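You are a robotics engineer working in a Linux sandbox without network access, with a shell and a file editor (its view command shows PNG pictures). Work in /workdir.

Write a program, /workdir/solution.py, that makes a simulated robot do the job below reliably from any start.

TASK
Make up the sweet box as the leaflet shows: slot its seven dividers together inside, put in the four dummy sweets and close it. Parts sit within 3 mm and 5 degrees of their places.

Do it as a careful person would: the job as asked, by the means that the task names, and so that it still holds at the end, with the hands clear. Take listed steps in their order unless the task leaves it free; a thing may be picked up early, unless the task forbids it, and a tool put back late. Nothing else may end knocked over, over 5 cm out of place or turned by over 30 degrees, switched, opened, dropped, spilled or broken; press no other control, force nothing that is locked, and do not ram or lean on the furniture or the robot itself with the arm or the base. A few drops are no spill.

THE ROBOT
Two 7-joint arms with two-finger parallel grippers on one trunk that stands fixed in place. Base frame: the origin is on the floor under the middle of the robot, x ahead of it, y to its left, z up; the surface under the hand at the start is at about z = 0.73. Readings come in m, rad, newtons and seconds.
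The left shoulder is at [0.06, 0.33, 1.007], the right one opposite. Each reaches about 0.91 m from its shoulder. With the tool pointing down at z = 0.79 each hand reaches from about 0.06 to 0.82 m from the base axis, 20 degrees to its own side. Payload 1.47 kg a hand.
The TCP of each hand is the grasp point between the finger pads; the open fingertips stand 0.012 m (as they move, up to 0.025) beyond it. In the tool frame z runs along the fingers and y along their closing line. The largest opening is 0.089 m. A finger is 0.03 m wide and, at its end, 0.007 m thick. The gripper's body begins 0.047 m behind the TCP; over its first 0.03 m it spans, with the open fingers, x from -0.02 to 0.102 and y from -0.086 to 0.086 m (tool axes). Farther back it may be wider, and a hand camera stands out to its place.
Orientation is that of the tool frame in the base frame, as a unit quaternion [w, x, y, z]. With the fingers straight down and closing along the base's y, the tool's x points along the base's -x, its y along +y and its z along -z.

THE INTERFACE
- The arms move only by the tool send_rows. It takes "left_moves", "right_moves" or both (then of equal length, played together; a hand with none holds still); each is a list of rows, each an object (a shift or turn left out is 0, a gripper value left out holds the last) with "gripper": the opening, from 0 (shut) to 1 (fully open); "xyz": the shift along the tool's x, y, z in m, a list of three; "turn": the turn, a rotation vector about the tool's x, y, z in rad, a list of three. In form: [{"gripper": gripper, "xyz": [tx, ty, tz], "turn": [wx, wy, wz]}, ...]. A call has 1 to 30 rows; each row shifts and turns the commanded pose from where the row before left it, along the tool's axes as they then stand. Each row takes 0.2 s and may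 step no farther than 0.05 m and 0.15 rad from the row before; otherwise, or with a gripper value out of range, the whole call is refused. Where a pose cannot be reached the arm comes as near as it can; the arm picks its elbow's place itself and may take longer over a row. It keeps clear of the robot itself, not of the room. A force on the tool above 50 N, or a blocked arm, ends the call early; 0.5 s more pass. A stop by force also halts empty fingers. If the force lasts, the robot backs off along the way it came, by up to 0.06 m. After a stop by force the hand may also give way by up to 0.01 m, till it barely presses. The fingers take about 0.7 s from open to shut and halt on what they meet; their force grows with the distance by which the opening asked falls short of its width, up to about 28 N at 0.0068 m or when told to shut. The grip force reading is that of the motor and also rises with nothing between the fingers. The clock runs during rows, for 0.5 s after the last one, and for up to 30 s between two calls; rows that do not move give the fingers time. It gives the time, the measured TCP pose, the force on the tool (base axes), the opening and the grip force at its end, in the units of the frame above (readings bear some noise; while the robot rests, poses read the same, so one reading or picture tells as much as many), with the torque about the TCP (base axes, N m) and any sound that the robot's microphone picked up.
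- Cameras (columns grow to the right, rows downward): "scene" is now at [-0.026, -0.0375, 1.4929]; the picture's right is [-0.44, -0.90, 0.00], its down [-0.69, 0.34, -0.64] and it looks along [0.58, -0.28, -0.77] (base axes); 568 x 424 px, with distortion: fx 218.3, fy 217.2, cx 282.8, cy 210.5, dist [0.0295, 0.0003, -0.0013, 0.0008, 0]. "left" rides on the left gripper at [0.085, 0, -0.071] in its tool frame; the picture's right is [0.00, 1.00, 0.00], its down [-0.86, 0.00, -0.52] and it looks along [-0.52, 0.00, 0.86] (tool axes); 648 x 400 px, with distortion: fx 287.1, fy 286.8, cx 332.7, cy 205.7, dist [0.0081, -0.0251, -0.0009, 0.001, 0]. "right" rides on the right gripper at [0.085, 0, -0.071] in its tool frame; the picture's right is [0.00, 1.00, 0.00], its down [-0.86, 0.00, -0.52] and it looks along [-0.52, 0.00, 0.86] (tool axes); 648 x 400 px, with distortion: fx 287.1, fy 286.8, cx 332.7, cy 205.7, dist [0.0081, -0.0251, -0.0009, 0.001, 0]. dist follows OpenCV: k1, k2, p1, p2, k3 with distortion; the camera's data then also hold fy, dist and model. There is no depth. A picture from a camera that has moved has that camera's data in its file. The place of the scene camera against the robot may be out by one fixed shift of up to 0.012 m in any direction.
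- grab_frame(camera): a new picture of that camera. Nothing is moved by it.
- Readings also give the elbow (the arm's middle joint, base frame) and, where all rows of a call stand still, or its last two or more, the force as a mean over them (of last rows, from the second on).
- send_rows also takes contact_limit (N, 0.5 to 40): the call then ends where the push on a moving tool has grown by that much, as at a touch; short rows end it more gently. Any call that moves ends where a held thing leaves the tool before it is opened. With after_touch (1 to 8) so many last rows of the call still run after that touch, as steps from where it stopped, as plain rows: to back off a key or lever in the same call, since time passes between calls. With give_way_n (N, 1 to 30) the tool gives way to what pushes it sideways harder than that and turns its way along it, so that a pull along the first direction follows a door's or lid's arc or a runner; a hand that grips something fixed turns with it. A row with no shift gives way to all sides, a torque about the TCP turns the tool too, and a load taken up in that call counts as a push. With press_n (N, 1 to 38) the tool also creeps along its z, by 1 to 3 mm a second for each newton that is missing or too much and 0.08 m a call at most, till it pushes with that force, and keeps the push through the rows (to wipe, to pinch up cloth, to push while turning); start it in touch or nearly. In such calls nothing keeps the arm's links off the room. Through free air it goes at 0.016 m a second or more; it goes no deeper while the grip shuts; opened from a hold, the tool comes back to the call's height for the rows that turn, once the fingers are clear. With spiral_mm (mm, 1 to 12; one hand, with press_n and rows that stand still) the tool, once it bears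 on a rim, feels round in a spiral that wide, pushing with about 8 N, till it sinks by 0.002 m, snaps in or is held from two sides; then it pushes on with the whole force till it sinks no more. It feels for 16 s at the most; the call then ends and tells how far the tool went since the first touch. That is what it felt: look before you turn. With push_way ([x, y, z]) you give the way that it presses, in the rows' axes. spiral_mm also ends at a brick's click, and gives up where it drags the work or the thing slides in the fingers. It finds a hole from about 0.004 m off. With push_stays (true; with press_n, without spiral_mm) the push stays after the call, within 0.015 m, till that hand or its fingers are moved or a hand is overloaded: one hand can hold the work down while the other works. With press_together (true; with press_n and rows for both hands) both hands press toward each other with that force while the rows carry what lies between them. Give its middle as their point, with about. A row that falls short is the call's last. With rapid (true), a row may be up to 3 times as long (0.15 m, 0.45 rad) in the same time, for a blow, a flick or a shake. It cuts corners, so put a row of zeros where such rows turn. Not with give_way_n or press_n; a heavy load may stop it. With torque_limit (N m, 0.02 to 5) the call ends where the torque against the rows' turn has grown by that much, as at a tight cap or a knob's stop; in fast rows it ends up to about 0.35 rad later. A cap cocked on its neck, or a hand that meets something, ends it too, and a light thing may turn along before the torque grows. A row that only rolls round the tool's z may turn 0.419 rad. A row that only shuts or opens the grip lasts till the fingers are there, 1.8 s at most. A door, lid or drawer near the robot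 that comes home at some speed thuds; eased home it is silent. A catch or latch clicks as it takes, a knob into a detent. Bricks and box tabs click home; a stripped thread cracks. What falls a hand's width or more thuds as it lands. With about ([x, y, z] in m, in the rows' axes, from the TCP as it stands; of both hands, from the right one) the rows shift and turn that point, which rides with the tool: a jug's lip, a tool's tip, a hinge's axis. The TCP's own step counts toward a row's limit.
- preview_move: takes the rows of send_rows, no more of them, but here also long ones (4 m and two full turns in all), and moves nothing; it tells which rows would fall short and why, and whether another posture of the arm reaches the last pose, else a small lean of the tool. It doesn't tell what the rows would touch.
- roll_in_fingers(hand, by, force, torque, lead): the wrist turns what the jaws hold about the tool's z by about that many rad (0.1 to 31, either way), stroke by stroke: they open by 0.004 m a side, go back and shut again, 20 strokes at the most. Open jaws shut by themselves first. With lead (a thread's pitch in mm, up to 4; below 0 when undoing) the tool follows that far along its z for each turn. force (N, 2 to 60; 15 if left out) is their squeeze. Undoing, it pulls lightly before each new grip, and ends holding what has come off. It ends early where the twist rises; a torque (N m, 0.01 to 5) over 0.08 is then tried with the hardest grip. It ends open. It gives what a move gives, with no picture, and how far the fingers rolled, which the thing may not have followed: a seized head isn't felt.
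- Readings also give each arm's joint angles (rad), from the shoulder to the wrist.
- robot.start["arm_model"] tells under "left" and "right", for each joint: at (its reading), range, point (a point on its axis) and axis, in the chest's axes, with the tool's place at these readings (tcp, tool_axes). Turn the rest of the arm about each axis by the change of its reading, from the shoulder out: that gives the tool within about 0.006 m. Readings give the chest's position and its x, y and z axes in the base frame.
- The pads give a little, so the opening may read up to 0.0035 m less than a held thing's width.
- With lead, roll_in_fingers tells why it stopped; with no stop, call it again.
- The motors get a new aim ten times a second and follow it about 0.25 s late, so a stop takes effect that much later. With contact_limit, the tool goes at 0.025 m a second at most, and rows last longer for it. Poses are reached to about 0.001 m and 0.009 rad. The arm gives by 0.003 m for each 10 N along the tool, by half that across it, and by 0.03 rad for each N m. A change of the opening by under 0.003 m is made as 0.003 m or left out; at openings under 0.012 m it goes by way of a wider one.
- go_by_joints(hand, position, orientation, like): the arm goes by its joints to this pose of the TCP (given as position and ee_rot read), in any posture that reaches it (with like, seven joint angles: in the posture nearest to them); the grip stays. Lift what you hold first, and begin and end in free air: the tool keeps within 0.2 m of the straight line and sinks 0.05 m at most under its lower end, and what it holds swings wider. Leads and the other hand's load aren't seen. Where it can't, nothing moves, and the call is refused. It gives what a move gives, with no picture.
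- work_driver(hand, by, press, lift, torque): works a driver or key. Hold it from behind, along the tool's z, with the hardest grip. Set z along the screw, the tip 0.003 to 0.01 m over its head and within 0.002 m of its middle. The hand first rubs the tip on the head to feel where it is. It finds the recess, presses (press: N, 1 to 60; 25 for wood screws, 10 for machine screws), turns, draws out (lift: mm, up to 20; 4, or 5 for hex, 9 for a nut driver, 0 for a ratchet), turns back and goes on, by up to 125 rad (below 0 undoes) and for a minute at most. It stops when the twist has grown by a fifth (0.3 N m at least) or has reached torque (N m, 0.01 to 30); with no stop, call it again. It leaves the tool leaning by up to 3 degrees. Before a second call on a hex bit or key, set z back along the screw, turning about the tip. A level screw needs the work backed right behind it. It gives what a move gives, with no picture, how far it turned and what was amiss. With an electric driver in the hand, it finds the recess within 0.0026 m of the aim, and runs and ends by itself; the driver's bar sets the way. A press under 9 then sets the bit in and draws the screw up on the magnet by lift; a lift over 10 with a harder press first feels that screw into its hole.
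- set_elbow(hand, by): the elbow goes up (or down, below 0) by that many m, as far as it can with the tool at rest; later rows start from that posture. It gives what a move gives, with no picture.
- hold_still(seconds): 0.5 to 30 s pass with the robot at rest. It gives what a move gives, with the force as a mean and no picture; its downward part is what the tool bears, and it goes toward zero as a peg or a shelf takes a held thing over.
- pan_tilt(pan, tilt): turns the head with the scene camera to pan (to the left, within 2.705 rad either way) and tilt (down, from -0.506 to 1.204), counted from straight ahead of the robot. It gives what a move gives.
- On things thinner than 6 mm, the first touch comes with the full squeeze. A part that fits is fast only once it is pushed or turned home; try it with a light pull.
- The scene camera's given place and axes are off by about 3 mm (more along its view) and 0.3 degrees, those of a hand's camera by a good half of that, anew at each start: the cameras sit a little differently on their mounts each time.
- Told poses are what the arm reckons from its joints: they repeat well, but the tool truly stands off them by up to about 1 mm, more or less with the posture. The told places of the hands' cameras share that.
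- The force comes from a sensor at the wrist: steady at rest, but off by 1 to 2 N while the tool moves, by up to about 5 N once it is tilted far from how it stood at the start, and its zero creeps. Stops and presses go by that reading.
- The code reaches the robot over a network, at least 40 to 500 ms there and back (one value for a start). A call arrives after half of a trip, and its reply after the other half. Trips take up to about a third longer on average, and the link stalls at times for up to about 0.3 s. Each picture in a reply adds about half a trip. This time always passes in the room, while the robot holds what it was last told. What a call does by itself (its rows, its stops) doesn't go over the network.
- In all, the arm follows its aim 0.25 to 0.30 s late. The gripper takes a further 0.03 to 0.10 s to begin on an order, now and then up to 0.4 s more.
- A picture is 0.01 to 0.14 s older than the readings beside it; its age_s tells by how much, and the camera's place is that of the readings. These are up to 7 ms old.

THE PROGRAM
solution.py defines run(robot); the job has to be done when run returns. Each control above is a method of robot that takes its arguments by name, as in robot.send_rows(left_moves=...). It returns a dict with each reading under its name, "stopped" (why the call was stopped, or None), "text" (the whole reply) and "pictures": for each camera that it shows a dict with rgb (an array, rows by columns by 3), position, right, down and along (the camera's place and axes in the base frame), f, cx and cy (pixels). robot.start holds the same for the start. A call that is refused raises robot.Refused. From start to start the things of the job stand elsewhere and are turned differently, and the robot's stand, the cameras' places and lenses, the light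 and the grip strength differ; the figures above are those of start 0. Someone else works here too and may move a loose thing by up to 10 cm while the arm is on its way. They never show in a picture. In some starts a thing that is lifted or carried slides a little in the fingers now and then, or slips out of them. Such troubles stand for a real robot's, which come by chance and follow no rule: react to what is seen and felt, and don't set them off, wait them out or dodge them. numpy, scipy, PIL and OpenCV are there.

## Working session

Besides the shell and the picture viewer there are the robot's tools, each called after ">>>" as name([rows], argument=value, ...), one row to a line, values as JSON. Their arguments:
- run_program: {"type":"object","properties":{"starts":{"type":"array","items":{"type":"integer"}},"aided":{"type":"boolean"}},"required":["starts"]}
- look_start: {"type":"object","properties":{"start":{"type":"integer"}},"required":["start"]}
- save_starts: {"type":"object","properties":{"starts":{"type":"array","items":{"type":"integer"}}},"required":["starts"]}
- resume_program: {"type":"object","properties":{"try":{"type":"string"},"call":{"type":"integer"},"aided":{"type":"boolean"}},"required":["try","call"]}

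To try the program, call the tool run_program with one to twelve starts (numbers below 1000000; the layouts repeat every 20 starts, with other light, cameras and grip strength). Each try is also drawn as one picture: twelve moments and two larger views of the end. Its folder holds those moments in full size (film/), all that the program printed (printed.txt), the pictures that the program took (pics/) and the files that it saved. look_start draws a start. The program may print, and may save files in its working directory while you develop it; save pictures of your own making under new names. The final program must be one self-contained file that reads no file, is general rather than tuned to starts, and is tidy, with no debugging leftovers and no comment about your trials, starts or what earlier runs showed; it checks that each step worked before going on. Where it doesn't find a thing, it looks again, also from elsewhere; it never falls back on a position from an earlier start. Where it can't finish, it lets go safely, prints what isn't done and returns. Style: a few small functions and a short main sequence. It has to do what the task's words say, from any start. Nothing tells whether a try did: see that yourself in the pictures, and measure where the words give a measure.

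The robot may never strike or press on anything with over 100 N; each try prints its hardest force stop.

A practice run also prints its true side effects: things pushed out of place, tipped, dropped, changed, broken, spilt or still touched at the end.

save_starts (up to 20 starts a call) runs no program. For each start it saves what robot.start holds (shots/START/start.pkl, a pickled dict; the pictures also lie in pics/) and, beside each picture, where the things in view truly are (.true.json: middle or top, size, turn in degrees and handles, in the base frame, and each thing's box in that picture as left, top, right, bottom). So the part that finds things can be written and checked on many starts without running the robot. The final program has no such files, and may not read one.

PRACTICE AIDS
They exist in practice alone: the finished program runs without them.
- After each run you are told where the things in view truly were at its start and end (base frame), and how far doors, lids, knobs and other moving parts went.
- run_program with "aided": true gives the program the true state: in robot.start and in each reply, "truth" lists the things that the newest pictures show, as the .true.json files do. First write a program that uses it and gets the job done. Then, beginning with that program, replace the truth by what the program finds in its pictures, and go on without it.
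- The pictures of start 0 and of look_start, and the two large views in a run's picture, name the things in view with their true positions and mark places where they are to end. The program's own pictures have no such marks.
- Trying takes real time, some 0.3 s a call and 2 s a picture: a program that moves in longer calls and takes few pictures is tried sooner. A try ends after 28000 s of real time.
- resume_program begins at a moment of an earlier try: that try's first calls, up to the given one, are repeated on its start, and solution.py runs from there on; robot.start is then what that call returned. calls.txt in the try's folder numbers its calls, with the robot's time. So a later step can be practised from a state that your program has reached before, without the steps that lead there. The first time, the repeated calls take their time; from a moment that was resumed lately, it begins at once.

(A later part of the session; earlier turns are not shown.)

```bash
cd /workdir/dev; ls; cat build.sh; wc -l a_see.py b_act.py; cat a_see.py
```

```text
a_see.py
b_act.py
base.py
build.sh
bundle.py
bundle_x.pkl
c_dev.py
core0.py
d.py
d1.py
d_drop.py
dbg.py
ed.py
events.py
ex1.py
ex10.py
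ex2.py
ex3.py
ex4.py
ex5.py
ex6.py
ex7.py
ex8.py
ex9.py
geo.py
mont.py
samples.py
show.py
spy.py
summ.py
t1.py
t10.py
t11.py
t12.py
t13.py
t14.py
t15.py
t16.py
t17.py
t18.py
t19.py
t2.py
t20.py
t21.py
t22.py
t23.py
t3.py
t4.py
t5.py
t6.py
t7.py
t8.py
t9.py
tj.py
v1_a.py
v1_b.py
v1_final.py
#!/bin/sh
cd /workdir/dev
if [ "$1" = final ]; then cat a_see.py b_act.py > ../solution.py; else cat a_see.py b_act.py c_dev.py $1 > ../solution.py; fi
python -m pyflakes ../solution.py 2>/dev/null | head
  474 a_see.py
  563 b_act.py
 1037 total
"""Makes up the sweet box: three long dividers, four short ones, four dummy sweets, the lid."""
from collections import Counter
from copy import copy
from dataclasses import dataclass
from itertools import product

import cv2
import numpy as np
from numpy.linalg import inv, norm
from scipy.spatial import ConvexHull
from scipy.spatial.transform import Rotation

# ---------------------------------------------------------------- poses (4 x 4 matrices, metres, degrees)


def shift(x=0.0, y=0.0, z=0.0):
    pose = np.eye(4)
    pose[:3, 3] = x, y, z
    return pose


def turn(axis, degrees):
    pose = np.eye(4)
    pose[:3, :3] = Rotation.from_euler(axis, degrees, degrees=True).as_matrix()
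    return pose


def frame(origin, x_axis, z_axis):
    pose = shift(*origin)
    pose[:3, :3] = Rotation.from_matrix(np.c_[x_axis, np.cross(z_axis, x_axis), z_axis]).as_matrix()
    return pose


def nudge(steps):
    """Poses from rows of a shift and a rotation vector."""
    poses = np.tile(np.eye(4), (len(steps), 1, 1))
    poses[:, :3, 3] = steps[:, :3]
    poses[:, :3, :3] = Rotation.from_rotvec(steps[:, 3:]).as_matrix()
    return poses


def difference(start, end):
    """Shift and rotation vector that lead from start to end, in the axes of start."""
    step = inv(start) @ end
    return np.r_[step[:3, 3], Rotation.from_matrix(step[:3, :3]).as_rotvec()]


def spread(x, y, z, about_x, about_y, about_z):
    """An uncertainty of a pose, from millimetres and degrees."""
    return np.r_[np.array([x, y, z]) / 1000, np.radians([about_x, about_y, about_z])] + 1e-6


def carry(pose, points):
    return points @ pose[..., :3, :3].swapaxes(-1, -2) + pose[..., None, :3, 3]


def ramp(value, zero, one):
    return np.clip((value - zero) / (one - zero), 0, 1)


# ---------------------------------------------------------------- shapes of the things


def block(x, y, z):
    """Corners of a block in mm: each side is a (low, high) pair, or a half size."""
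    return np.array(list(product(*[side if np.ndim(side) else (-side, side) for side in (x, y, z)]))) / 1000


def drum(*rings):
    """Corners of a round body from (radius, height) pairs in mm."""
    angles = np.arange(20) * np.pi / 10
    return np.array([[r * np.cos(a), r * np.sin(a), z] for r, z in rings for a in angles]) / 1000


def depth_in(corners, points):
    """How deep points lie in the convex body with these corners (below zero: outside)."""
    planes = ConvexHull(corners).equations
    return -(points @ planes[:, :3].T + planes[:, 3]).max(-1)


def skin(corners, count):
    """Evenly strewn points on a convex body, each with its normal scaled by the area it stands for."""
    hull = ConvexHull(corners)
    a, b, c = corners[hull.simplices].swapaxes(0, 1)
    area = np.cumsum(norm(np.cross(b - a, c - a), axis=1)) / 2
    k = np.arange(count) + 0.5
    face = np.searchsorted(area, k / count * area[-1])
    weights = k[:, None] * [0.7549, 0.5698] % 1
    weights = np.where(weights.sum(1, keepdims=True) > 1, 1 - weights, weights)
    points = a[face] + weights[:, :1] * (b - a)[face] + weights[:, 1:] * (c - a)[face]
    return points, hull.equations[face, :3] * area[-1] / count


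def fingertip(width):
    """How far the fingertips stand beyond the TCP at this opening."""
    return np.sqrt(0.0547 ** 2 - (width / 2 - 0.0094) ** 2) - 0.0296


def finger_blocks(width):
    """Tip, root and linkage of both fingers, in the tool frame."""
    tip, pad = 1000 * fingertip(width), 500 * width
    parts = [block(15.3, (pad, pad + 8), (tip - 25, tip)), block(15.3, (pad, pad + 14), (tip - 50, tip - 25)),
             np.r_[block(17, (pad + 3, pad + 26), (tip - 50, tip - 44)), block(17, (15, 62), (-50, -47))]]
    return [part * [1, side, 1] for part in parts for side in (-1, 1)]


@dataclass(eq=False)
class Grip:
    """A way to hold a thing. With a final one it can be put in its place."""
    tool: np.ndarray
    span: float
    opening: float
    squeeze: float
    cost: float
    final: bool


def grip(tips, x_axis, z_axis, span, opening, cost=0.0, final=False, pitch=0):
    """A grip from where the fingertips lie on the thing, its width there and the opening to come with (mm)."""
    tool = frame(np.array(tips) / 1000, x_axis, z_axis) @ turn("y", pitch) @ shift(z=-fingertip(span / 1000))
    return Grip(tool, span / 1000, opening / 1000, (span - 6) / 1000 * (span > 18), cost, final)


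@dataclass(eq=False)
class Kind:
    """What a thing looks like and how it is handled.

    solids: coloured convex bodies (later ones cover earlier ones); outlines: those that have sharp edges;
    rests: how it may lie, the usual way first; lean: how far it may tilt from these; spins: turns that leave it
    as it is; play: how far it may be from where the fingers took it; slots: points in a divider's slots.
    """
    name: str
    solids: list
    outlines: list
    rests: tuple = ()
    lean: float = 1
    spins: tuple = (0, 180)
    grips: tuple = ()
    play: tuple = ()
    slots: tuple = ()

    def __post_init__(self):
        self.corners = self.outlines[0][1]
        points, normals = skin(self.corners, 1500)
        self.walls = points[abs(normals[:, 2]) < 0.9 * norm(normals, axis=1)]
        self.patches = []
        for k, (colour, corners, count) in enumerate(self.solids):
            points, normals = skin(corners, count)
            bare = np.ones(count, bool)
            for other, (_, cover, _) in enumerate(self.solids):
                bare &= depth_in(cover, points) < (-1e-4 if other > k else 1e-4)
            self.patches.append((colour, points[bare], normals[bare]))


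@dataclass(eq=False)
class Thing:
    """A thing that was found; share tells how much of its outline showed."""
    kind: Kind
    pose: np.ndarray
    share: float = 1


TABLE_Z = 0.73
BOARD_Z = TABLE_Z + 0.009
OPEN = 0.0888
X, Y, Z = np.eye(3)


def rest(height, roll=0):
    return shift(z=height) @ turn("x", roll)


def divider(name, length, depth, slots):
    plate = block(length / 2, 1, 12)
    rests = [rest(BOARD_Z + z, roll) for z in (0.012, 0.002, 0.028) for roll in (0, 45, 90, 90, 135)]
    grips = [grip((x, 0, 12 - depth), X, -Z, 2, 20, x / 20, final=True) for x in (0, 22)]
    grips += [grip((22, 0, -4), X, Z, 2, 20, 3)]
    return Kind(name, [("gold", plate, 90)], [("gold", plate)], rests, 12, (0, 180), grips,
                (3, 0.5, 0.5, 0.2, 0.3, 0.3), np.array(slots) / 1000)


def pinches(kind, pose):
    """Grips on the long edges of a divider that lies or leans at this pose, with the closing line level.

    The tool leans outward: the fingertips' corners reach down to the board, and the other hand has room.
    """
    down = -pose[2, :3] * (0, 1, 1) / norm(pose[2, 1:3])
    _, flat, steep = abs(down)
    span = 24 * flat + 2 * steep
    return [grip(x * X + 12 * steep * down, X, down, span, span + 9, 3 + x / 40 + 8 * steep ** 2, pitch=-20)
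            for x in np.arange(32, 1000 * kind.corners.max() - 17, 8) if steep < 0.9]


def sweet(colour):
    cup, cap = drum((12.1, -13.75), (13.75, -0.75)), drum((12.3, -0.75), (12.3, 10.6), (11.4, 12.8), (9.2, 13.75))
    rests = [rest(BOARD_Z + z, roll) for z in (0.012, 0.005, 0.04) for roll in (0, 90, 180)]
    rests += [rest(BOARD_Z + 0.03, roll) for roll in (35, 65, 115, 145)]
    grips = [grip((0, 0, 5.75 + abs(pitch) / 15), X, -Z, 24.5, 44, abs(pitch) / 15, True, pitch) for pitch in PITCHES]
    grips += [grip((0, 0, -5 - abs(pitch) / 15), X, Z, 26, 44, 3 + abs(pitch) / 15, False, pitch) for pitch in PITCHES]
    grips += [grip((7, 0, -14), side * Z, X, 27, 44, 3) for side in (-1, 1)]
    return Kind(colour + " sweet", [("brown", cup, 60), (colour, np.r_[cap, drum((12.3, -2))], 50)],
                [("sweet", np.r_[cup, cap]), (colour, cap)], rests, 6, range(0, 360, 15), grips,
                (1, 0.5, 2.5, 0.5, 1, 0))


PITCHES = (0, -15, 15, -30, 30)
LONG = divider("long divider", 175, 11, [(x, 0, 7) for x in (-51, -17, 17, 51)])
SHORT = divider("short divider", 132, 8, [(x, 0, -7) for x in (-34, 0, 34)])
BLUE, GREEN = sweet("blue"), sweet("green")
DIVIDERS, SWEETS = (LONG, SHORT), (BLUE, GREEN)
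NECK = block(90.5, 69.4, (-18, 0))
BOX = Kind("box", [("wood", block(120, 100, (-33.1, -33)), 200), ("maroon", block(94, 73, (-33, -18)), 200),
                   ("white", NECK, 150), ("lining", block(86, 65, (-0.01, 0.01)), 100)],
           [("white", NECK)], [rest(BOARD_Z + 0.033)])
RAIL = Kind("rail", [], [("brown", block(5, 125, (0, 9)))])
LID_BODY, WINDOW = block(94, 73, (-22, 0)), block(77, 56, (-0.01, 0))
LID = Kind("lid", [("maroon", LID_BODY, 400), ("glass", WINDOW, 80), ("gold", block(8, 73, (0, 0.5)), 30)],
           [("maroon", LID_BODY), ("glass", WINDOW)], [rest(BOARD_Z + z) for z in (0.022, 0.015, 0.035, 0.045, 0.055)], 5,
           grips=[grip((0, 0, 4), X, -Z, 18, 44, final=True)], play=(3, 1, 3, 1, 2, 1.5))
SHEET = carry(turn("y", 30), block((0, 1), 210, (0, 306)))
SHEET_FOOT = carry(turn("y", 30), block((0, 1), 210, (0, 130)))
LEAFLET = Kind("leaflet", [("bare", block((-60, 0), 260, (0, 0.1)), 80), ("bare", block((0, 120), (210, 260), (0, 0.1)), 30),
                           ("bare", block((0, 120), (-260, -210), (0, 0.1)), 30), ("print", SHEET_FOOT, 120)],
               [("print", SHEET)], [rest(TABLE_Z)])

CAMERA = frame((0.08515, 0, -0.07072), (0, 1, 0), (-0.51712, 0, 0.85591))
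FINGERS = Kind("open fingers", [], [
    ("black", carry(inv(CAMERA), np.r_[block(15.21, (44.95 * side, 46 * side), (-14, 10.78)),
                                       block(14.62, (46 * side, 52.37 * side), (-14, 10.33))])) for side in (-1, 1)])


# ---------------------------------------------------------------- seeing

WOOD_HUE, TABLE_HUE = (0.165, -0.3), (-0.21, -0.2)
CONTRAST = {"gold": (0, 0.74, -1), "maroon": (1, -1.5, 0.4), "glass": (-1, 1.5, -0.4), "white": (0, 0, 1),
            "black": (-0.3, -0.4, -0.3), "blue": (-1, 0, 1), "green": (-1, 1, 0), "print": (1, 0, 0),
            "sweet": ((-0.3, -0.7, 0), (-1, 0, 1), (-1, 1, 0), (1, -1, 0))}


def balance(colours):
    """Gains that take a camera's cast and exposure out, from colours seen on the table and its wooden board."""
    logs = np.log(colours + 6)
    hues = logs[:, ::2] - logs[:, 1:2]
    casts = np.array(list(product(np.arange(-0.16, 0.17, 0.01), repeat=2)))
    wood, table = (norm(hues - hue - casts[:, None], axis=2) < 0.04 for hue in (WOOD_HUE, TABLE_HUE))
    best = np.argmax(np.sqrt(wood.sum(1)) + np.sqrt(table.sum(1)))
    level = np.median(np.r_[colours[wood[best], 1], colours[table[best], 1] * 1.25, 120])
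    return np.float32(np.exp(np.insert(-casts[best], 1, 0)) * 120 / level)


def colour_maps(rgb):
    """For each colour of the job, how well each pixel has it (0 to 1)."""
    r, g, b = np.log(rgb + 6).transpose(2, 0, 1)
    red, blue, light = r - g, b - g, rgb.max(2)
    maps = {"gold": ramp(-blue - 1.2 * red, 0.18, 0.3) * ramp(red, -0.02, 0.08),
            "maroon": ramp(red + blue, 0.24, 0.4) * ramp(red, 0.1, 0.25),
            "white": ramp(np.hypot(red - 0.03, blue + 0.04), 0.2, 0.1) * ramp(light, 40, 55),
            "black": ramp(light, 75, 50),
            "wood": ramp(np.hypot(red - WOOD_HUE[0], blue - WOOD_HUE[1]), 0.16, 0.08),
            "table": ramp(np.hypot(red - TABLE_HUE[0], blue - TABLE_HUE[1]), 0.18, 0.1),
            "blue": ramp(blue - red, 0.25, 0.5) * ramp(blue, 0.05, 0.2),
            "green": ramp(-red, 0.35, 0.55) * ramp(-blue, 0.1, 0.3)}
    maps["brown"] = ramp(red + blue, -0.04, 0.04) * ramp(red + blue, 0.45, 0.3) * ramp(red, 0.12, 0.22)
    maps["sweet"] = np.minimum(maps["brown"] + maps["blue"] + maps["green"] + ramp(light, 65, 45), 1)
    maps["brown"] = np.maximum(maps["brown"], maps["gold"] / 2)
    maps["glass"] = 1 - maps["maroon"]
    maps["lining"] = np.maximum(maps["white"], maps["gold"])
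    maps["bare"] = np.maximum(maps["table"], maps["wood"])
    maps["print"] = 1 - maps["bare"]
    return maps


def sample(image, pixels):
    pixels = np.float32(pixels)
    return cv2.remap(image, pixels[..., 0], pixels[..., 1], cv2.INTER_LINEAR)


class View:
    """A picture, its camera, and which of its pixels may be trusted."""

    def __init__(self, picture, correction=np.eye(4), gains=None):
        self.told = frame(picture["position"], picture["right"], picture["along"])
        self.camera = self.told @ correction
        self.focal = np.array([picture["f"], picture.get("fy", picture["f"])])
        self.centre = np.array([picture["cx"], picture["cy"]])
        self.lens = picture.get("dist", [0] * 5)
        rgb = cv2.GaussianBlur(np.float32(picture["rgb"]), (0, 0), 0.7)
        if gains is None:
            table = self.pixels(shift(z=BOARD_Z), np.mgrid[0.32:0.75:0.012, -0.5:0.4:0.012, 0:1].reshape(3, -1).T)
            colours = sample(rgb, table[None])[0]
            gains = balance(colours[colours.min(1) > 20])
        self.gains, self.rgb = gains, rgb * gains
        self.maps = colour_maps(self.rgb)
        self.seen = np.ones(self.rgb.shape[:2], np.float32)
        self.box = shift(z=-1)

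    def distort(self, xy):
        k1, k2, p1, p2, k3 = self.lens
        xy2 = np.minimum(xy * xy, 1.6)
        r2 = xy2[..., :1] + xy2[..., 1:]
        skew = 2 * xy[..., :1] * xy[..., 1:] * [p1, p2] + (r2 + 2 * xy2) * [p2, p1]
        return xy * (1 + r2 * (k1 + r2 * (k2 + r2 * k3))) + skew

    def rays(self, pose, points):
        local = carry(inv(self.camera) @ pose, points)
        return local[..., :2] / np.maximum(local[..., 2:], 0.005)

    def pixels(self, pose, points):
        return self.distort(self.rays(pose, points)) * self.focal + self.centre

    def ground(self, pixels, heights):
        """The points at these heights that the pixels show."""
        xy = (pixels - self.centre) / self.focal
        way = np.c_[2 * xy - self.distort(xy), np.ones(len(xy))] @ self.camera[:3, :3].T
        return self.camera[:3, 3] + way * ((heights - self.camera[2, 3]) / np.minimum(way[:, 2], -0.05))[:, None]

    def outline(self, pose, corners, count=90):
        """Points along the outline of a convex body, their pixels and the outward directions there."""
        rays = self.rays(pose, corners)
        ring = cv2.convexHull(np.float32(rays), returnPoints=False)[:, 0]
        ring = np.r_[ring, ring[0]]
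        run = np.r_[0, np.cumsum(norm(np.diff(rays[ring], axis=0), axis=1) ** 0.7)]
        at = np.interp((np.arange(count) + 0.5) / count * run[-1], run, np.arange(len(ring)))
        side = np.diff(corners[ring], axis=0)[at.astype(int)]
        points = corners[ring][at.astype(int)] + side * (0.04 + 0.92 * (at % 1))[:, None]
        pixels = self.pixels(pose, points)
        along = self.pixels(pose, points + side * 0.01) - pixels
        return points, pixels, along[:, ::-1] * [1, -1] / (norm(along, axis=1, keepdims=True) + 1e-9)

    def hide(self, pose, corners, margin=2):
        """Takes what a known body covers out of account."""
        _, pixels, outward = self.outline(pose, corners)
        rim = np.r_[pixels + margin * outward, self.pixels(pose, corners)]
        cv2.fillConvexPoly(self.seen, cv2.convexHull(np.int32(np.clip(rim, -5000, 5000).round())), 0)

    def without(self, things):
        """This view with the things taken out of account."""
        view = copy(self)
        view.seen = self.seen.copy()
        for thing in things:
            view.hide(thing.pose, thing.kind.corners, 5 if thing.kind is LID else 2)
        return view

    def past_box(self, pose, points):
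        """Which points of a thing at this pose the box's wall does not cover."""
        points, eye = carry(inv(self.box) @ pose, points), (inv(self.box) @ self.camera)[:3, 3]
        at_rim = points + (eye - points) * np.maximum(points[..., 2:] / (points[..., 2:] - eye[2]), 0)
        return np.equal(*((abs(at[..., :2]) < (0.0895, 0.0684)).all(-1) for at in (points, at_rim)))

    def edges(self, colour, pixels, outward, reach):
        """How far out from each pixel the colour ends, whether it does, and whether that place is in sight."""
        steps = np.arange(-reach - 3, reach + 3.1, 0.5)
        lines = pixels[:, None] + steps[:, None] * outward[:, None]
        tint, seen = sample(self.maps[colour], lines), sample(self.seen, lines) > 0.99
        deeper = sample(self.maps[colour], lines - 2 * outward[:, None])
        level = sample(self.rgb, lines) @ np.atleast_2d(CONTRAST[colour]).T
        drop = (np.maximum(tint, deeper)[:, :-8] - tint[:, 8:]) * (seen[:, :-8] & seen[:, 8:])
        sharp = np.maximum(level[:, 2:-6] - level[:, 6:-2], 0).max(2)
        strength = ramp(drop, 0.15, 0.5) * sharp * np.exp(-0.5 * (steps[4:-4] / reach) ** 2)
        rows, best = np.arange(len(pixels)), strength[:, 2:-2].argmax(1) + 2
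        best += np.argmax([sharp[rows, best + k] for k in (-1, 0, 1)], axis=0) - 1
        a, b, c = (sharp[rows, best + k] for k in (-1, 0, 1))
        offset = steps[best + 4] + np.clip(0.25 * (a - c) / np.minimum(a - 2 * b + c, -1e-3), -0.5, 0.5)
        middle = len(steps) // 2
        return offset, strength[rows, best] > 3, seen[:, middle - 4:middle + 5].all(1)


def fit(views, kind, guess, doubt):
    """The pose near the guess at which the kind's outlines lie on the pictures' edges, and the share that do."""
    pose = guess
    probes = nudge(np.eye(6) * 1e-5)
    far = 2 * doubt[:2].max() * views[0].focal[0] / max(norm(guess[:3, 3] - views[0].camera[:3, 3]), 0.1)
    for reach in np.geomspace(np.clip(far, 3, 30), 2, 7):
        slopes, offsets, found, in_sight = [], [], [], []
        for (colour, corners), view in product(kind.outlines, views):
            points, pixels, outward = view.outline(pose, corners)
            offset, edge, seen = view.edges(colour, pixels, outward, reach)
            edge, seen = (marks & view.past_box(pose, points) for marks in (edge, seen))
            slopes.append((((view.pixels(pose @ probes, points) - pixels) * outward).sum(-1).T * 1e5)[edge])
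            offsets.append(offset[edge])
            found.append(edge & seen & (abs(offset) < 1.5))
            in_sight.append(seen)
        slopes, offsets, step = np.concatenate(slopes), np.concatenate(offsets), np.zeros(6)
        for width in (reach / 2, reach / 4, reach / 4):
            weighted = slopes.T * (0.25 / (width ** 2 + (offsets - slopes @ step) ** 2))
            step = np.linalg.solve(weighted @ slopes + np.diag(doubt ** -2),
                                   weighted @ offsets + difference(pose, guess) / doubt ** 2)
        pose = pose @ nudge(step[None])[0]
    found, in_sight = (np.reshape(marks, (len(kind.outlines), -1)).sum(1) for marks in (found, in_sight))
    return pose, max(found / np.maximum(in_sight, 30))


def likeness(views, kind, poses):
    """For each pose, the area of the kind's skin that has the right colour less that which has a wrong one."""
    total = np.zeros(len(poses))
    for view in views:
        eye = carry(inv(poses), view.camera[None, :3, 3])[:, 0]
        for colour, points, normals in kind.patches:
            facing = np.maximum(eye @ normals.T - (points * normals).sum(1), 0) / norm(eye, axis=1, keepdims=True)
            right = sample((2 * view.maps[colour] - 1) * view.seen, view.pixels(poses, points))
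            total += (facing * right * view.past_box(poses, points)).sum(1)
    return total


def search(views, kind, rests, area):
    """The pose in the area (a middle and a radius) that is most like the kind, or None.

    Guesses put a point of the kind on a pixel of its colour; the best of them are varied ever less.
    """
    rng, poses = np.random.default_rng(0), []
    for view, (colour, points, _) in product(views, kind.patches):
        pixels = np.argwhere(view.maps[colour] * view.seen > 0.7)[:, ::-1]
        pixels = pixels[norm(view.ground(pixels, BOARD_Z + 0.015)[:, :2] - area[0], axis=1) < area[1]]
        if len(pixels) > 10:
            count = 800 * (len(rests) + 2) // len(views)
            guesses = nudge(rng.uniform(0, 2 * np.pi, (count, 1)) * [0, 0, 0, 0, 0, 1]) @ rng.choice(rests, count)
            anchors = carry(guesses, rng.choice(points, (count, 1)))[:, 0]
            guesses[:, :3, 3] += view.ground(rng.choice(pixels, count), anchors[:, 2]) - anchors
            poses.extend(guesses)
    if not poses:
        return None, 0
    poses, size, sway = np.array(poses), norm(kind.corners, axis=1).max(), len(rests) > 1
    for scale in np.geomspace(1, 0.1, 6 + 2 * len(rests)):
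        poses = poses[np.argsort(-likeness(views, kind, poses))]
        apart = np.unique((poses[:, :3, 3] / (0.25 * size * scale)).round(), axis=0, return_index=True)[1]
        best = np.repeat(poses[np.sort(apart)[:int(5 + 40 * scale)]], 25, axis=0)
        change = rng.normal(size=(len(best), 6)) * (rng.random((len(best), 6)) < 0.5) * scale
        change[::25] = 0
        change = nudge(change * spread(150 * size, 150 * size, 6 * sway, kind.lean * sway, kind.lean * sway, 8))
        poses = best.copy()
        poses[:, :3, :3] = change[:, :3, :3] @ best[:, :3, :3]
        poses[:, :3, 3] += change[:, :3, 3]
    scores = likeness(views, kind, poses)
    return poses[scores.argmax()], scores.max()


def levelled(kind, pose):
    """The pose of a thing that stands on the board or the table, freed of the small errors of a fit."""
    for ground in (BOARD_Z, TABLE_Z):
        height = ground - kind.corners[:, 2].min()
        if pose[2, 2] > np.cos(np.radians(4)) and -0.0045 < pose[2, 3] - height < 0.006:
            return frame((*pose[:2, 3], height), (*pose[:2, 0], 0), Z)
    return pose


def with_slots_in_place(views, kind, pose):
    """A divider's pose or that pose turned over, whichever has its slots where the pictures show them."""
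    def marks(candidate):
        lines = kind.slots[:, None] + np.linspace(-0.005, 0.005, 11)[:, None] * X
        pixels = [view.pixels(candidate, lines) for view in views]
        return sum(np.ptp(sample(view.rgb, at), axis=1).sum(1) @ sample(view.seen, at).min(1)
                   for view, at in zip(views, pixels))
    return max((pose, pose @ turn("x", 180)), key=marks)


def survey(views, known, wanted, area):
    """The wanted things in the area, beside the known ones: first those that stand as they should, then others."""
    things = []
    for usual in (True, False):
        ruled_out = []
        while (kinds := wanted - Counter(thing.kind for thing in things)) and len(ruled_out) < 3:
            rest_of = [view.without(known + things + ruled_out) for view in views]
            pose, score, kind = max((search(rest_of, kind, kind.rests[:1] if usual else kind.rests, area) + (kind,)
                                     for kind in kinds), key=lambda found: found[1])
            if score < 0.06 * sum(norm(normals, axis=1).sum() for _, _, normals in kind.patches):
                break
            lean = 1 if usual else kind.lean
            pose, share = fit(rest_of, kind, pose, spread(4, 3, 3, lean, min(lean, 4), 3))
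            if kind in DIVIDERS and pose[2, 2] < 0.95:
                pose = with_slots_in_place(views, kind, pose)
            twice = kind in SWEETS and any(norm((thing.pose - pose)[:3, 3]) < 0.02 for thing in known + things)
            good = share > (0.82 if usual else 0.45 if kind in SWEETS else 0.55) and not twice
            (things if good else ruled_out).append(Thing(kind, pose, share))
    return things
```

```bash
cd /workdir/dev; sed -n 1,330p b_act.py
```

```text
# ---------------------------------------------------------------- moving

SAFE_Z, LOOK_Z = 0.845, 0.95
HOME_JOINTS = [0.27, -0.744, -0.538, 2.482, -0.358, 1.346, -1.62]
GRIPPER_BODY = [block((-20, 102), 86, (-77, -47)), block((-45, 102), 70, (-250, -77))]


class Mishap(Exception):
    """A step did not work."""


def walls_of(things, but):
    return np.concatenate([np.empty((0, 3))] + [carry(thing.pose, thing.kind.walls) for thing in things if thing is not but])


def is_small(error, distance):
    return norm(error[:3]) < distance and norm(error[3:]) < np.radians(5)


def crowding(tool, width, points):
    """A cost for the gripper's nearness to these points: none from 5 mm on."""
    points = carry(inv(tool), points[norm(points - tool[:3, 3], axis=1) < 0.25])
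    depth = max(depth_in(part, points).max(initial=-1) for part in finger_blocks(width) + GRIPPER_BODY)
    return min(max(depth / 0.005 + 1, 0) ** 2 * 4, 25)


class Hand:
    """One arm with its gripper and camera. hold is the pose of the thing it carries, in the tool frame."""

    def __init__(self, robot, side, readings):
        self.robot, self.side, self.readings = robot, side, readings
        self.sign = 1 if side == "left" else -1
        self.shoulder = np.array([0.06, 0.33 * self.sign, 1.007])
        self.correction, self.gains = np.eye(4), None
        self.grip = self.hold = self.source = None
        self.parked, self.free_x = False, 0.55

    @property
    def pose(self):
        pose = shift(*self.readings[self.side + "_position"])
        pose[:3, :3] = Rotation.from_quat(np.roll(self.readings[self.side + "_ee_rot"], -1)).as_matrix()
        return pose

    @property
    def width(self):
        return self.readings[self.side + "_gripper_width"]

    def upright(self, point, twist):
        """Fingers down at the point; the wrist's twist runs from 0 (camera toward the shoulder) to 300."""
        x, y = point[:2] - self.shoulder[:2]
        return shift(*point) @ turn("z", np.degrees(np.arctan2(y, x)) + self.sign * twist) @ turn("y", 180)

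    def twist(self, tool):
        halfway = (tool[:3, 2] - Z) / (norm(tool[:3, 2] - Z) + 1e-9)
        x_down = tool[:3, 0] - 2 * (tool[:3, 0] @ halfway) * halfway
        x, y, _ = self.upright(tool[:3, 3] - 0.247 * tool[:3, 2], 150)[:3, :3].T @ x_down
        return 150 - self.sign * np.degrees(np.arctan2(y, x))

    def strain(self, tool):
        """A cost for this pose of the tool: small where the arm takes it with ease, over 5 where it cannot."""
        wrist = tool[:3, 3] - 0.247 * tool[:3, 2] - self.shoulder
        along = wrist @ tool[:3, 2]
        stretch = np.hypot(along, norm(wrist - along * tool[:3, 2]) - 0.076)
        reach = np.exp((stretch - 0.622) / 0.008) + np.exp((0.24 - norm(wrist)) / 0.02)
        twist, lean = self.twist(tool), 1 + tool[2, 2]
        return reach + np.exp((30 * lean - 5 - twist) / 10) + (twist / 200) ** 4 + 2 * lean ** 2

    def rows(self, poses, step=0.04):
        rows = []
        for start, end in zip((self.pose, *poses), poses):
            way, rotation = np.split(difference(start, end), 2)
            count = int(max(norm(way) / step, norm(rotation) / 0.12) + 0.98)
            rows += [{"xyz": Rotation.from_rotvec(-rotation * k / count).apply(way / count).tolist(),
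                      "turn": (rotation / count).tolist()} for k in range(count)]
        return rows

    def send(self, rows, **options):
        """Runs the rows and tells whether a touch ended them."""
        self.parked = False
        for first in range(0, len(rows), 30):
            reply = self.robot.send_rows(**{self.side + "_moves": rows[first:first + 30]}, **options)
            self.readings.update(reply)
            if reply["stopped"]:
                if "as was asked" not in reply["stopped"]:
                    raise Mishap(reply["stopped"])
                return True
        return False

    def is_at(self, goal):
        error = difference(self.pose, goal)
        return norm(error[:3]) < 0.007 and norm(error[3:]) < 0.05

    def move(self, *poses):
        self.send(self.rows(poses))
        if not self.is_at(poses[-1]):
            raise Mishap(f"the {self.side} arm falls short")

    def feel(self, goal, force):
        """Goes slowly toward the goal till the tool touches something."""
        return self.send(self.rows([goal], 0.004), contact_limit=force)

    def settle(self, goal):
        """Goes to a goal close by as exactly as the arm can."""
        self.move(goal)
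        for _ in range(4):
            self.send([{"xyz": [0, 0, 0]}])
            error = difference(self.pose, goal)
            if abs(error[:3]).max() < 0.00055 and abs(error[3:]).max() < 0.0055:
                break
            self.send([{"xyz": (0.8 * error[:3]).tolist(), "turn": (0.8 * error[3:]).tolist()}])

    def jump(self, goal):
        """Goes to the goal by the joints, in the posture nearest to that of rest."""
        orientation = np.roll(Rotation.from_matrix(goal[:3, :3]).as_quat(), 1)
        reply = self.robot.go_by_joints(hand=self.side, position=goal[:3, 3].tolist(),
                                        orientation=orientation.tolist(), like=HOME_JOINTS)
        self.readings.update(reply)
        if reply["stopped"]:
            raise Mishap(reply["stopped"])

    def travel(self, goal):
        """Goes to the goal above the things, turning only well before the leaflet and within the wrist's range."""
        start, end = (shift(z=max(SAFE_Z - pose[2, 3], 0)) @ pose for pose in (self.pose, goal))
        first, last = (shift(x=min(self.free_x - pose[0, 3], 0)) @ pose for pose in (start, end))
        middle = self.upright((first + last)[:3, 3] / 2, (self.twist(first) + self.twist(last)) / 2)
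        self.send(self.rows([start, first, middle, last]))
        if not self.is_at(last):
            self.jump(last)
        self.move(end, goal)

    def park(self):
        home = shift(0.33, 0.45 * self.sign, 1.0) @ turn("z", 90 * self.sign) @ turn("y", 180)
        if not self.parked:
            if self.gains is not None:
                self.travel(home)
            self.jump(home)
        self.parked = True

    def open(self, width):
        self.grip = None
        if abs(width - self.width) > 0.002:
            self.send([{"gripper": min(width / OPEN, 1)}])

    def holds(self):
        return (self.grip is not None and self.readings[self.side + "_grip_force"] > 8
                and self.grip.squeeze + 0.001 < self.width < self.grip.span + 0.003)

    def take(self, grip, pose):
        """Shuts on the thing at this pose; the fingers centre it and square it to their pads."""
        self.send([{"gripper": grip.squeeze / OPEN}])
        self.send([{"xyz": [0, 0, 0]}])
        self.grip, error = grip, difference(pose @ grip.tool, self.pose)
        self.hold = inv(grip.tool @ nudge(error[None] * [1, 0, 1, 0, 1, 0])[0])
        if not self.holds():
            raise Mishap("the fingers shut on nothing")

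    def look(self):
        self.send([{"xyz": [0, 0, 0]}])
        view = View(self.robot.grab_frame(camera=self.side)["pictures"][self.side], self.correction, self.gains)
        for part in finger_blocks(self.width):
            view.hide(self.pose, part)
        return view

    def calibrate(self):
        """Takes the camera's colours from the table and its true place from the open fingers."""
        self.open(OPEN)
        self.send([{"xyz": [0, 0, 0]}])
        view = View(self.robot.grab_frame(camera=self.side)["pictures"][self.side])
        fingers, share = fit([view], FINGERS, view.told, spread(2, 2, 3, 0.2, 0.2, 0.2))
        if share < 0.3:
            raise Mishap("the fingers do not show in the hand's camera")
        self.correction, self.gains = inv(fingers) @ view.told, view.gains


# ---------------------------------------------------------------- the job


def place(x, y, z, yaw=0):
    """A part's place in the box, from mm; x runs along the box, z up from its rim."""
    return shift(x / 1000, y / 1000, z / 1000) @ turn("z", yaw)


STEPS = ([(LONG, place(0, y, -18)) for y in (-34, 0, 34)]
         + [(SHORT, place(x, 0, -18, 90)) for x in (-17, 17, -51, 51)]
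         + [(BLUE, place(34 * side, -17 * side, -16.25, 90)) for side in (-1, 1)]
         + [(GREEN, place(34 * side, 17 * side, -16.25, 90)) for side in (-1, 1)]
         + [(LID, place(0, 0, 4))])
RAILS, ASIDE = [place(x, -35, -33) for x in (185, 285)], place(137, 0, -20, 90)
AROUND = [(-0.1, 0.2), (0.1, 0.42), (0.22, -0.38), (-0.1, -0.2), (0, -0.45), (-0.1, 0.42), (0.3, 0.38)]
LOOKOUTS = {DIVIDERS: [(0.035, 0.235), (0, 0), (0.15, 0.02), (0.2, 0.22), (0.13, -0.2)] + AROUND,
            SWEETS: [(0.15, 0.02), (0.13, -0.2), (0.2, 0.22), (0, 0), (0.035, 0.235)] + AROUND,
            (LID,): [(0, -0.24), (0, 0), (0.15, -0.3), (0.035, 0.235)] + AROUND}
TRIES = 10
HOVER = shift(z=0.035)
GRID_TOP = -0.006
MEETING = shift(0.44, 0.06, 0.9)


class Job:
    """The two hands and what is known of the things: the box, the leaflet, the loose parts and those in place."""

    def __init__(self, robot):
        self.robot, readings = robot, dict(robot.start)
        self.hands = [Hand(robot, side, readings) for side in ("left", "right")]
        self.box = self.leaflet = None
        self.rails, self.stock, self.done = [], [], []
        self.scene_error, self.trouble = np.eye(4), MEETING[:2, 3]
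        self.rng, self.mishaps = np.random.default_rng(1), 0

    def other(self, hand):
        return self.hands[hand is self.hands[0]]

    def travel(self, hand, goal):
        self.other(hand).park()
        hand.travel(goal)

    def known(self):
        placed = [Thing(kind, self.box @ at) for kind, at in self.done]
        return [Thing(BOX, self.box), Thing(LEAFLET, self.leaflet), *self.rails, *placed, *self.stock]

    def has(self, kind):
        return any(thing.kind is kind for thing in self.stock)

    def is_on_box(self, kind, pose):
        return (abs(carry(inv(self.box) @ pose, kind.walls)[:, :2]) < (0.09, 0.069)).all(1).any()

    def settled(self, kind, pose):
        return pose if self.is_on_box(kind, pose) else levelled(kind, pose)

    # ---- finding

    def sight(self, view, kind, radius, least):
        """The pose of a large thing in a picture of the head's camera, or None."""
        pose, _ = search([view], kind, kind.rests[:1], ((0.55, -0.05), radius))
        if pose is None:
            return None
        pose, share = fit([view], kind, pose, spread(10, 10, 1, 0.2, 0.2, 5))
        return levelled(kind, self.scene_error @ pose) if share > least else None

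    def overview(self):
        """Finds the box, the leaflet and the lid with the head's camera, the arms out of its way."""
        for hand in self.hands:
            hand.park()
        for pan in (None, -0.2, -0.6, 0.2):
            if pan is not None:
                self.robot.pan_tilt(pan=pan, tilt=0.9)
            view = View(self.robot.grab_frame(camera="scene")["pictures"]["scene"])
            box = self.sight(view, BOX, 0.35, 0.75)
            if box is not None and (self.box is None or norm((box - self.box)[:2, 3]) > 0.012):
                self.box = box @ turn("z", 180 * (box[1, 0] < 0))
            if (leaflet := self.sight(view, LEAFLET, 0.5, 0.25)) is not None:
                self.leaflet = leaflet
            if not self.has(LID) and (lid := self.sight(view, LID, 0.7, 0.55)) is not None:
                self.stock.append(Thing(LID, lid))
            if self.box is not None and self.leaflet is not None:
                for hand in self.hands:
                    hand.free_x = self.leaflet[0, 3] - 0.08
                return
        raise Mishap("the box and the leaflet are not in sight")

    def measure_box(self, views, doubt=4):
        """Sets the box's pose from the pictures and tells whether it shows in them."""
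        pose, share = fit(views, BOX, self.box, spread(doubt, doubt, 1, 0.15, 0.15, doubt / 2))
        if share > 0.6:
            self.box = frame(pose[:3, 3], (*pose[:2, 0], 0), Z)
        for view in views:
            view.box = self.box
        return share > 0.6

    def need_box(self, view, doubt=4):
        if not self.measure_box([view], doubt):
            raise Mishap("the box is not where it was")

    def get_ready(self):
        """Finds the box and squares the three cameras with each other."""
        self.overview()
        seen = self.box
        for hand in self.hands:
            self.travel(hand, hand.upright(self.box[:3, 3] + (-0.03, 0.1 * hand.sign, 0.16), 45))
            hand.calibrate()
            self.need_box(hand.look(), 10)
        error = shift(*(self.box - seen)[:2, 3])
        self.scene_error, self.leaflet = error @ self.scene_error, error @ self.leaflet
        self.stock = [Thing(thing.kind, error @ thing.pose) for thing in self.stock]
        self.rails = [Thing(RAIL, self.box @ at) for at in RAILS]

    def look_over(self, spot):
        """Pictures of the spot from three sides. The parts known near it are measured anew, or forgotten."""
        above = np.array([min(spot[0], self.hands[0].free_x + 0.1), spot[1], LOOK_Z])
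        hand = min(self.hands, key=lambda hand: norm(above - hand.shoulder) + 0.08 * hand.parked)
        while hand.strain(hand.upright(above, 75)) > 1 and above[0] > 0.3:
            above[0] -= 0.02
        hand.open(OPEN)
        views = []
        for twist in (15, 75, 135) + self.rng.uniform(0, 30 * min(self.mishaps, 1), 3):
            self.travel(hand, hand.upright(above, twist) @ shift(x=0.03))
            views.append(hand.look())
        if norm(self.box[:2, 3] - spot) < 0.25:
            self.measure_box(views, 5)
        for thing in [thing for thing in self.stock if norm(thing.pose[:2, 3] - spot) < 0.16]:
            pose, thing.share = fit(views, thing.kind, thing.pose, spread(6, 4, 1.5, 1, 1, 2))
            thing.pose = self.settled(thing.kind, pose)
            if thing.share < 0.65:
                self.stock.remove(thing)
        return views

    def take_stock(self, kind):
        """Looks over the table, first where something went wrong, till it knows the loose parts of this sort."""
        sort = next(sort for sort in LOOKOUTS if kind in sort)
        wanted = Counter(kind for kind, _ in STEPS[len(self.done):] if kind in sort)
        spots = [self.trouble] * (self.mishaps > 0) + [self.box[:2, 3] + spot for spot in LOOKOUTS[sort]]
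        views = []
        for count in range(len(spots)):
            spot = spots.pop(0)
            views = views[-3:] + self.look_over(spot)
            known = [thing for thing in self.known() if thing.kind in (*sort, LID, LEAFLET)]
            for thing in survey(views, known, wanted - Counter(thing.kind for thing in self.stock), (spot, 0.18)):
                if thing.share > 0.82 or norm(thing.pose[:2, 3] - spot) < 0.04:
                    self.stock.append(Thing(thing.kind, self.settled(thing.kind, thing.pose)))
                else:
                    spots.insert(0, thing.pose[:2, 3])
            missing = wanted - Counter(thing.kind for thing in self.stock)
            if not missing or count > 5 and self.has(kind):
                return

    # ---- handling

    def seat(self, hand, at, hold):
```

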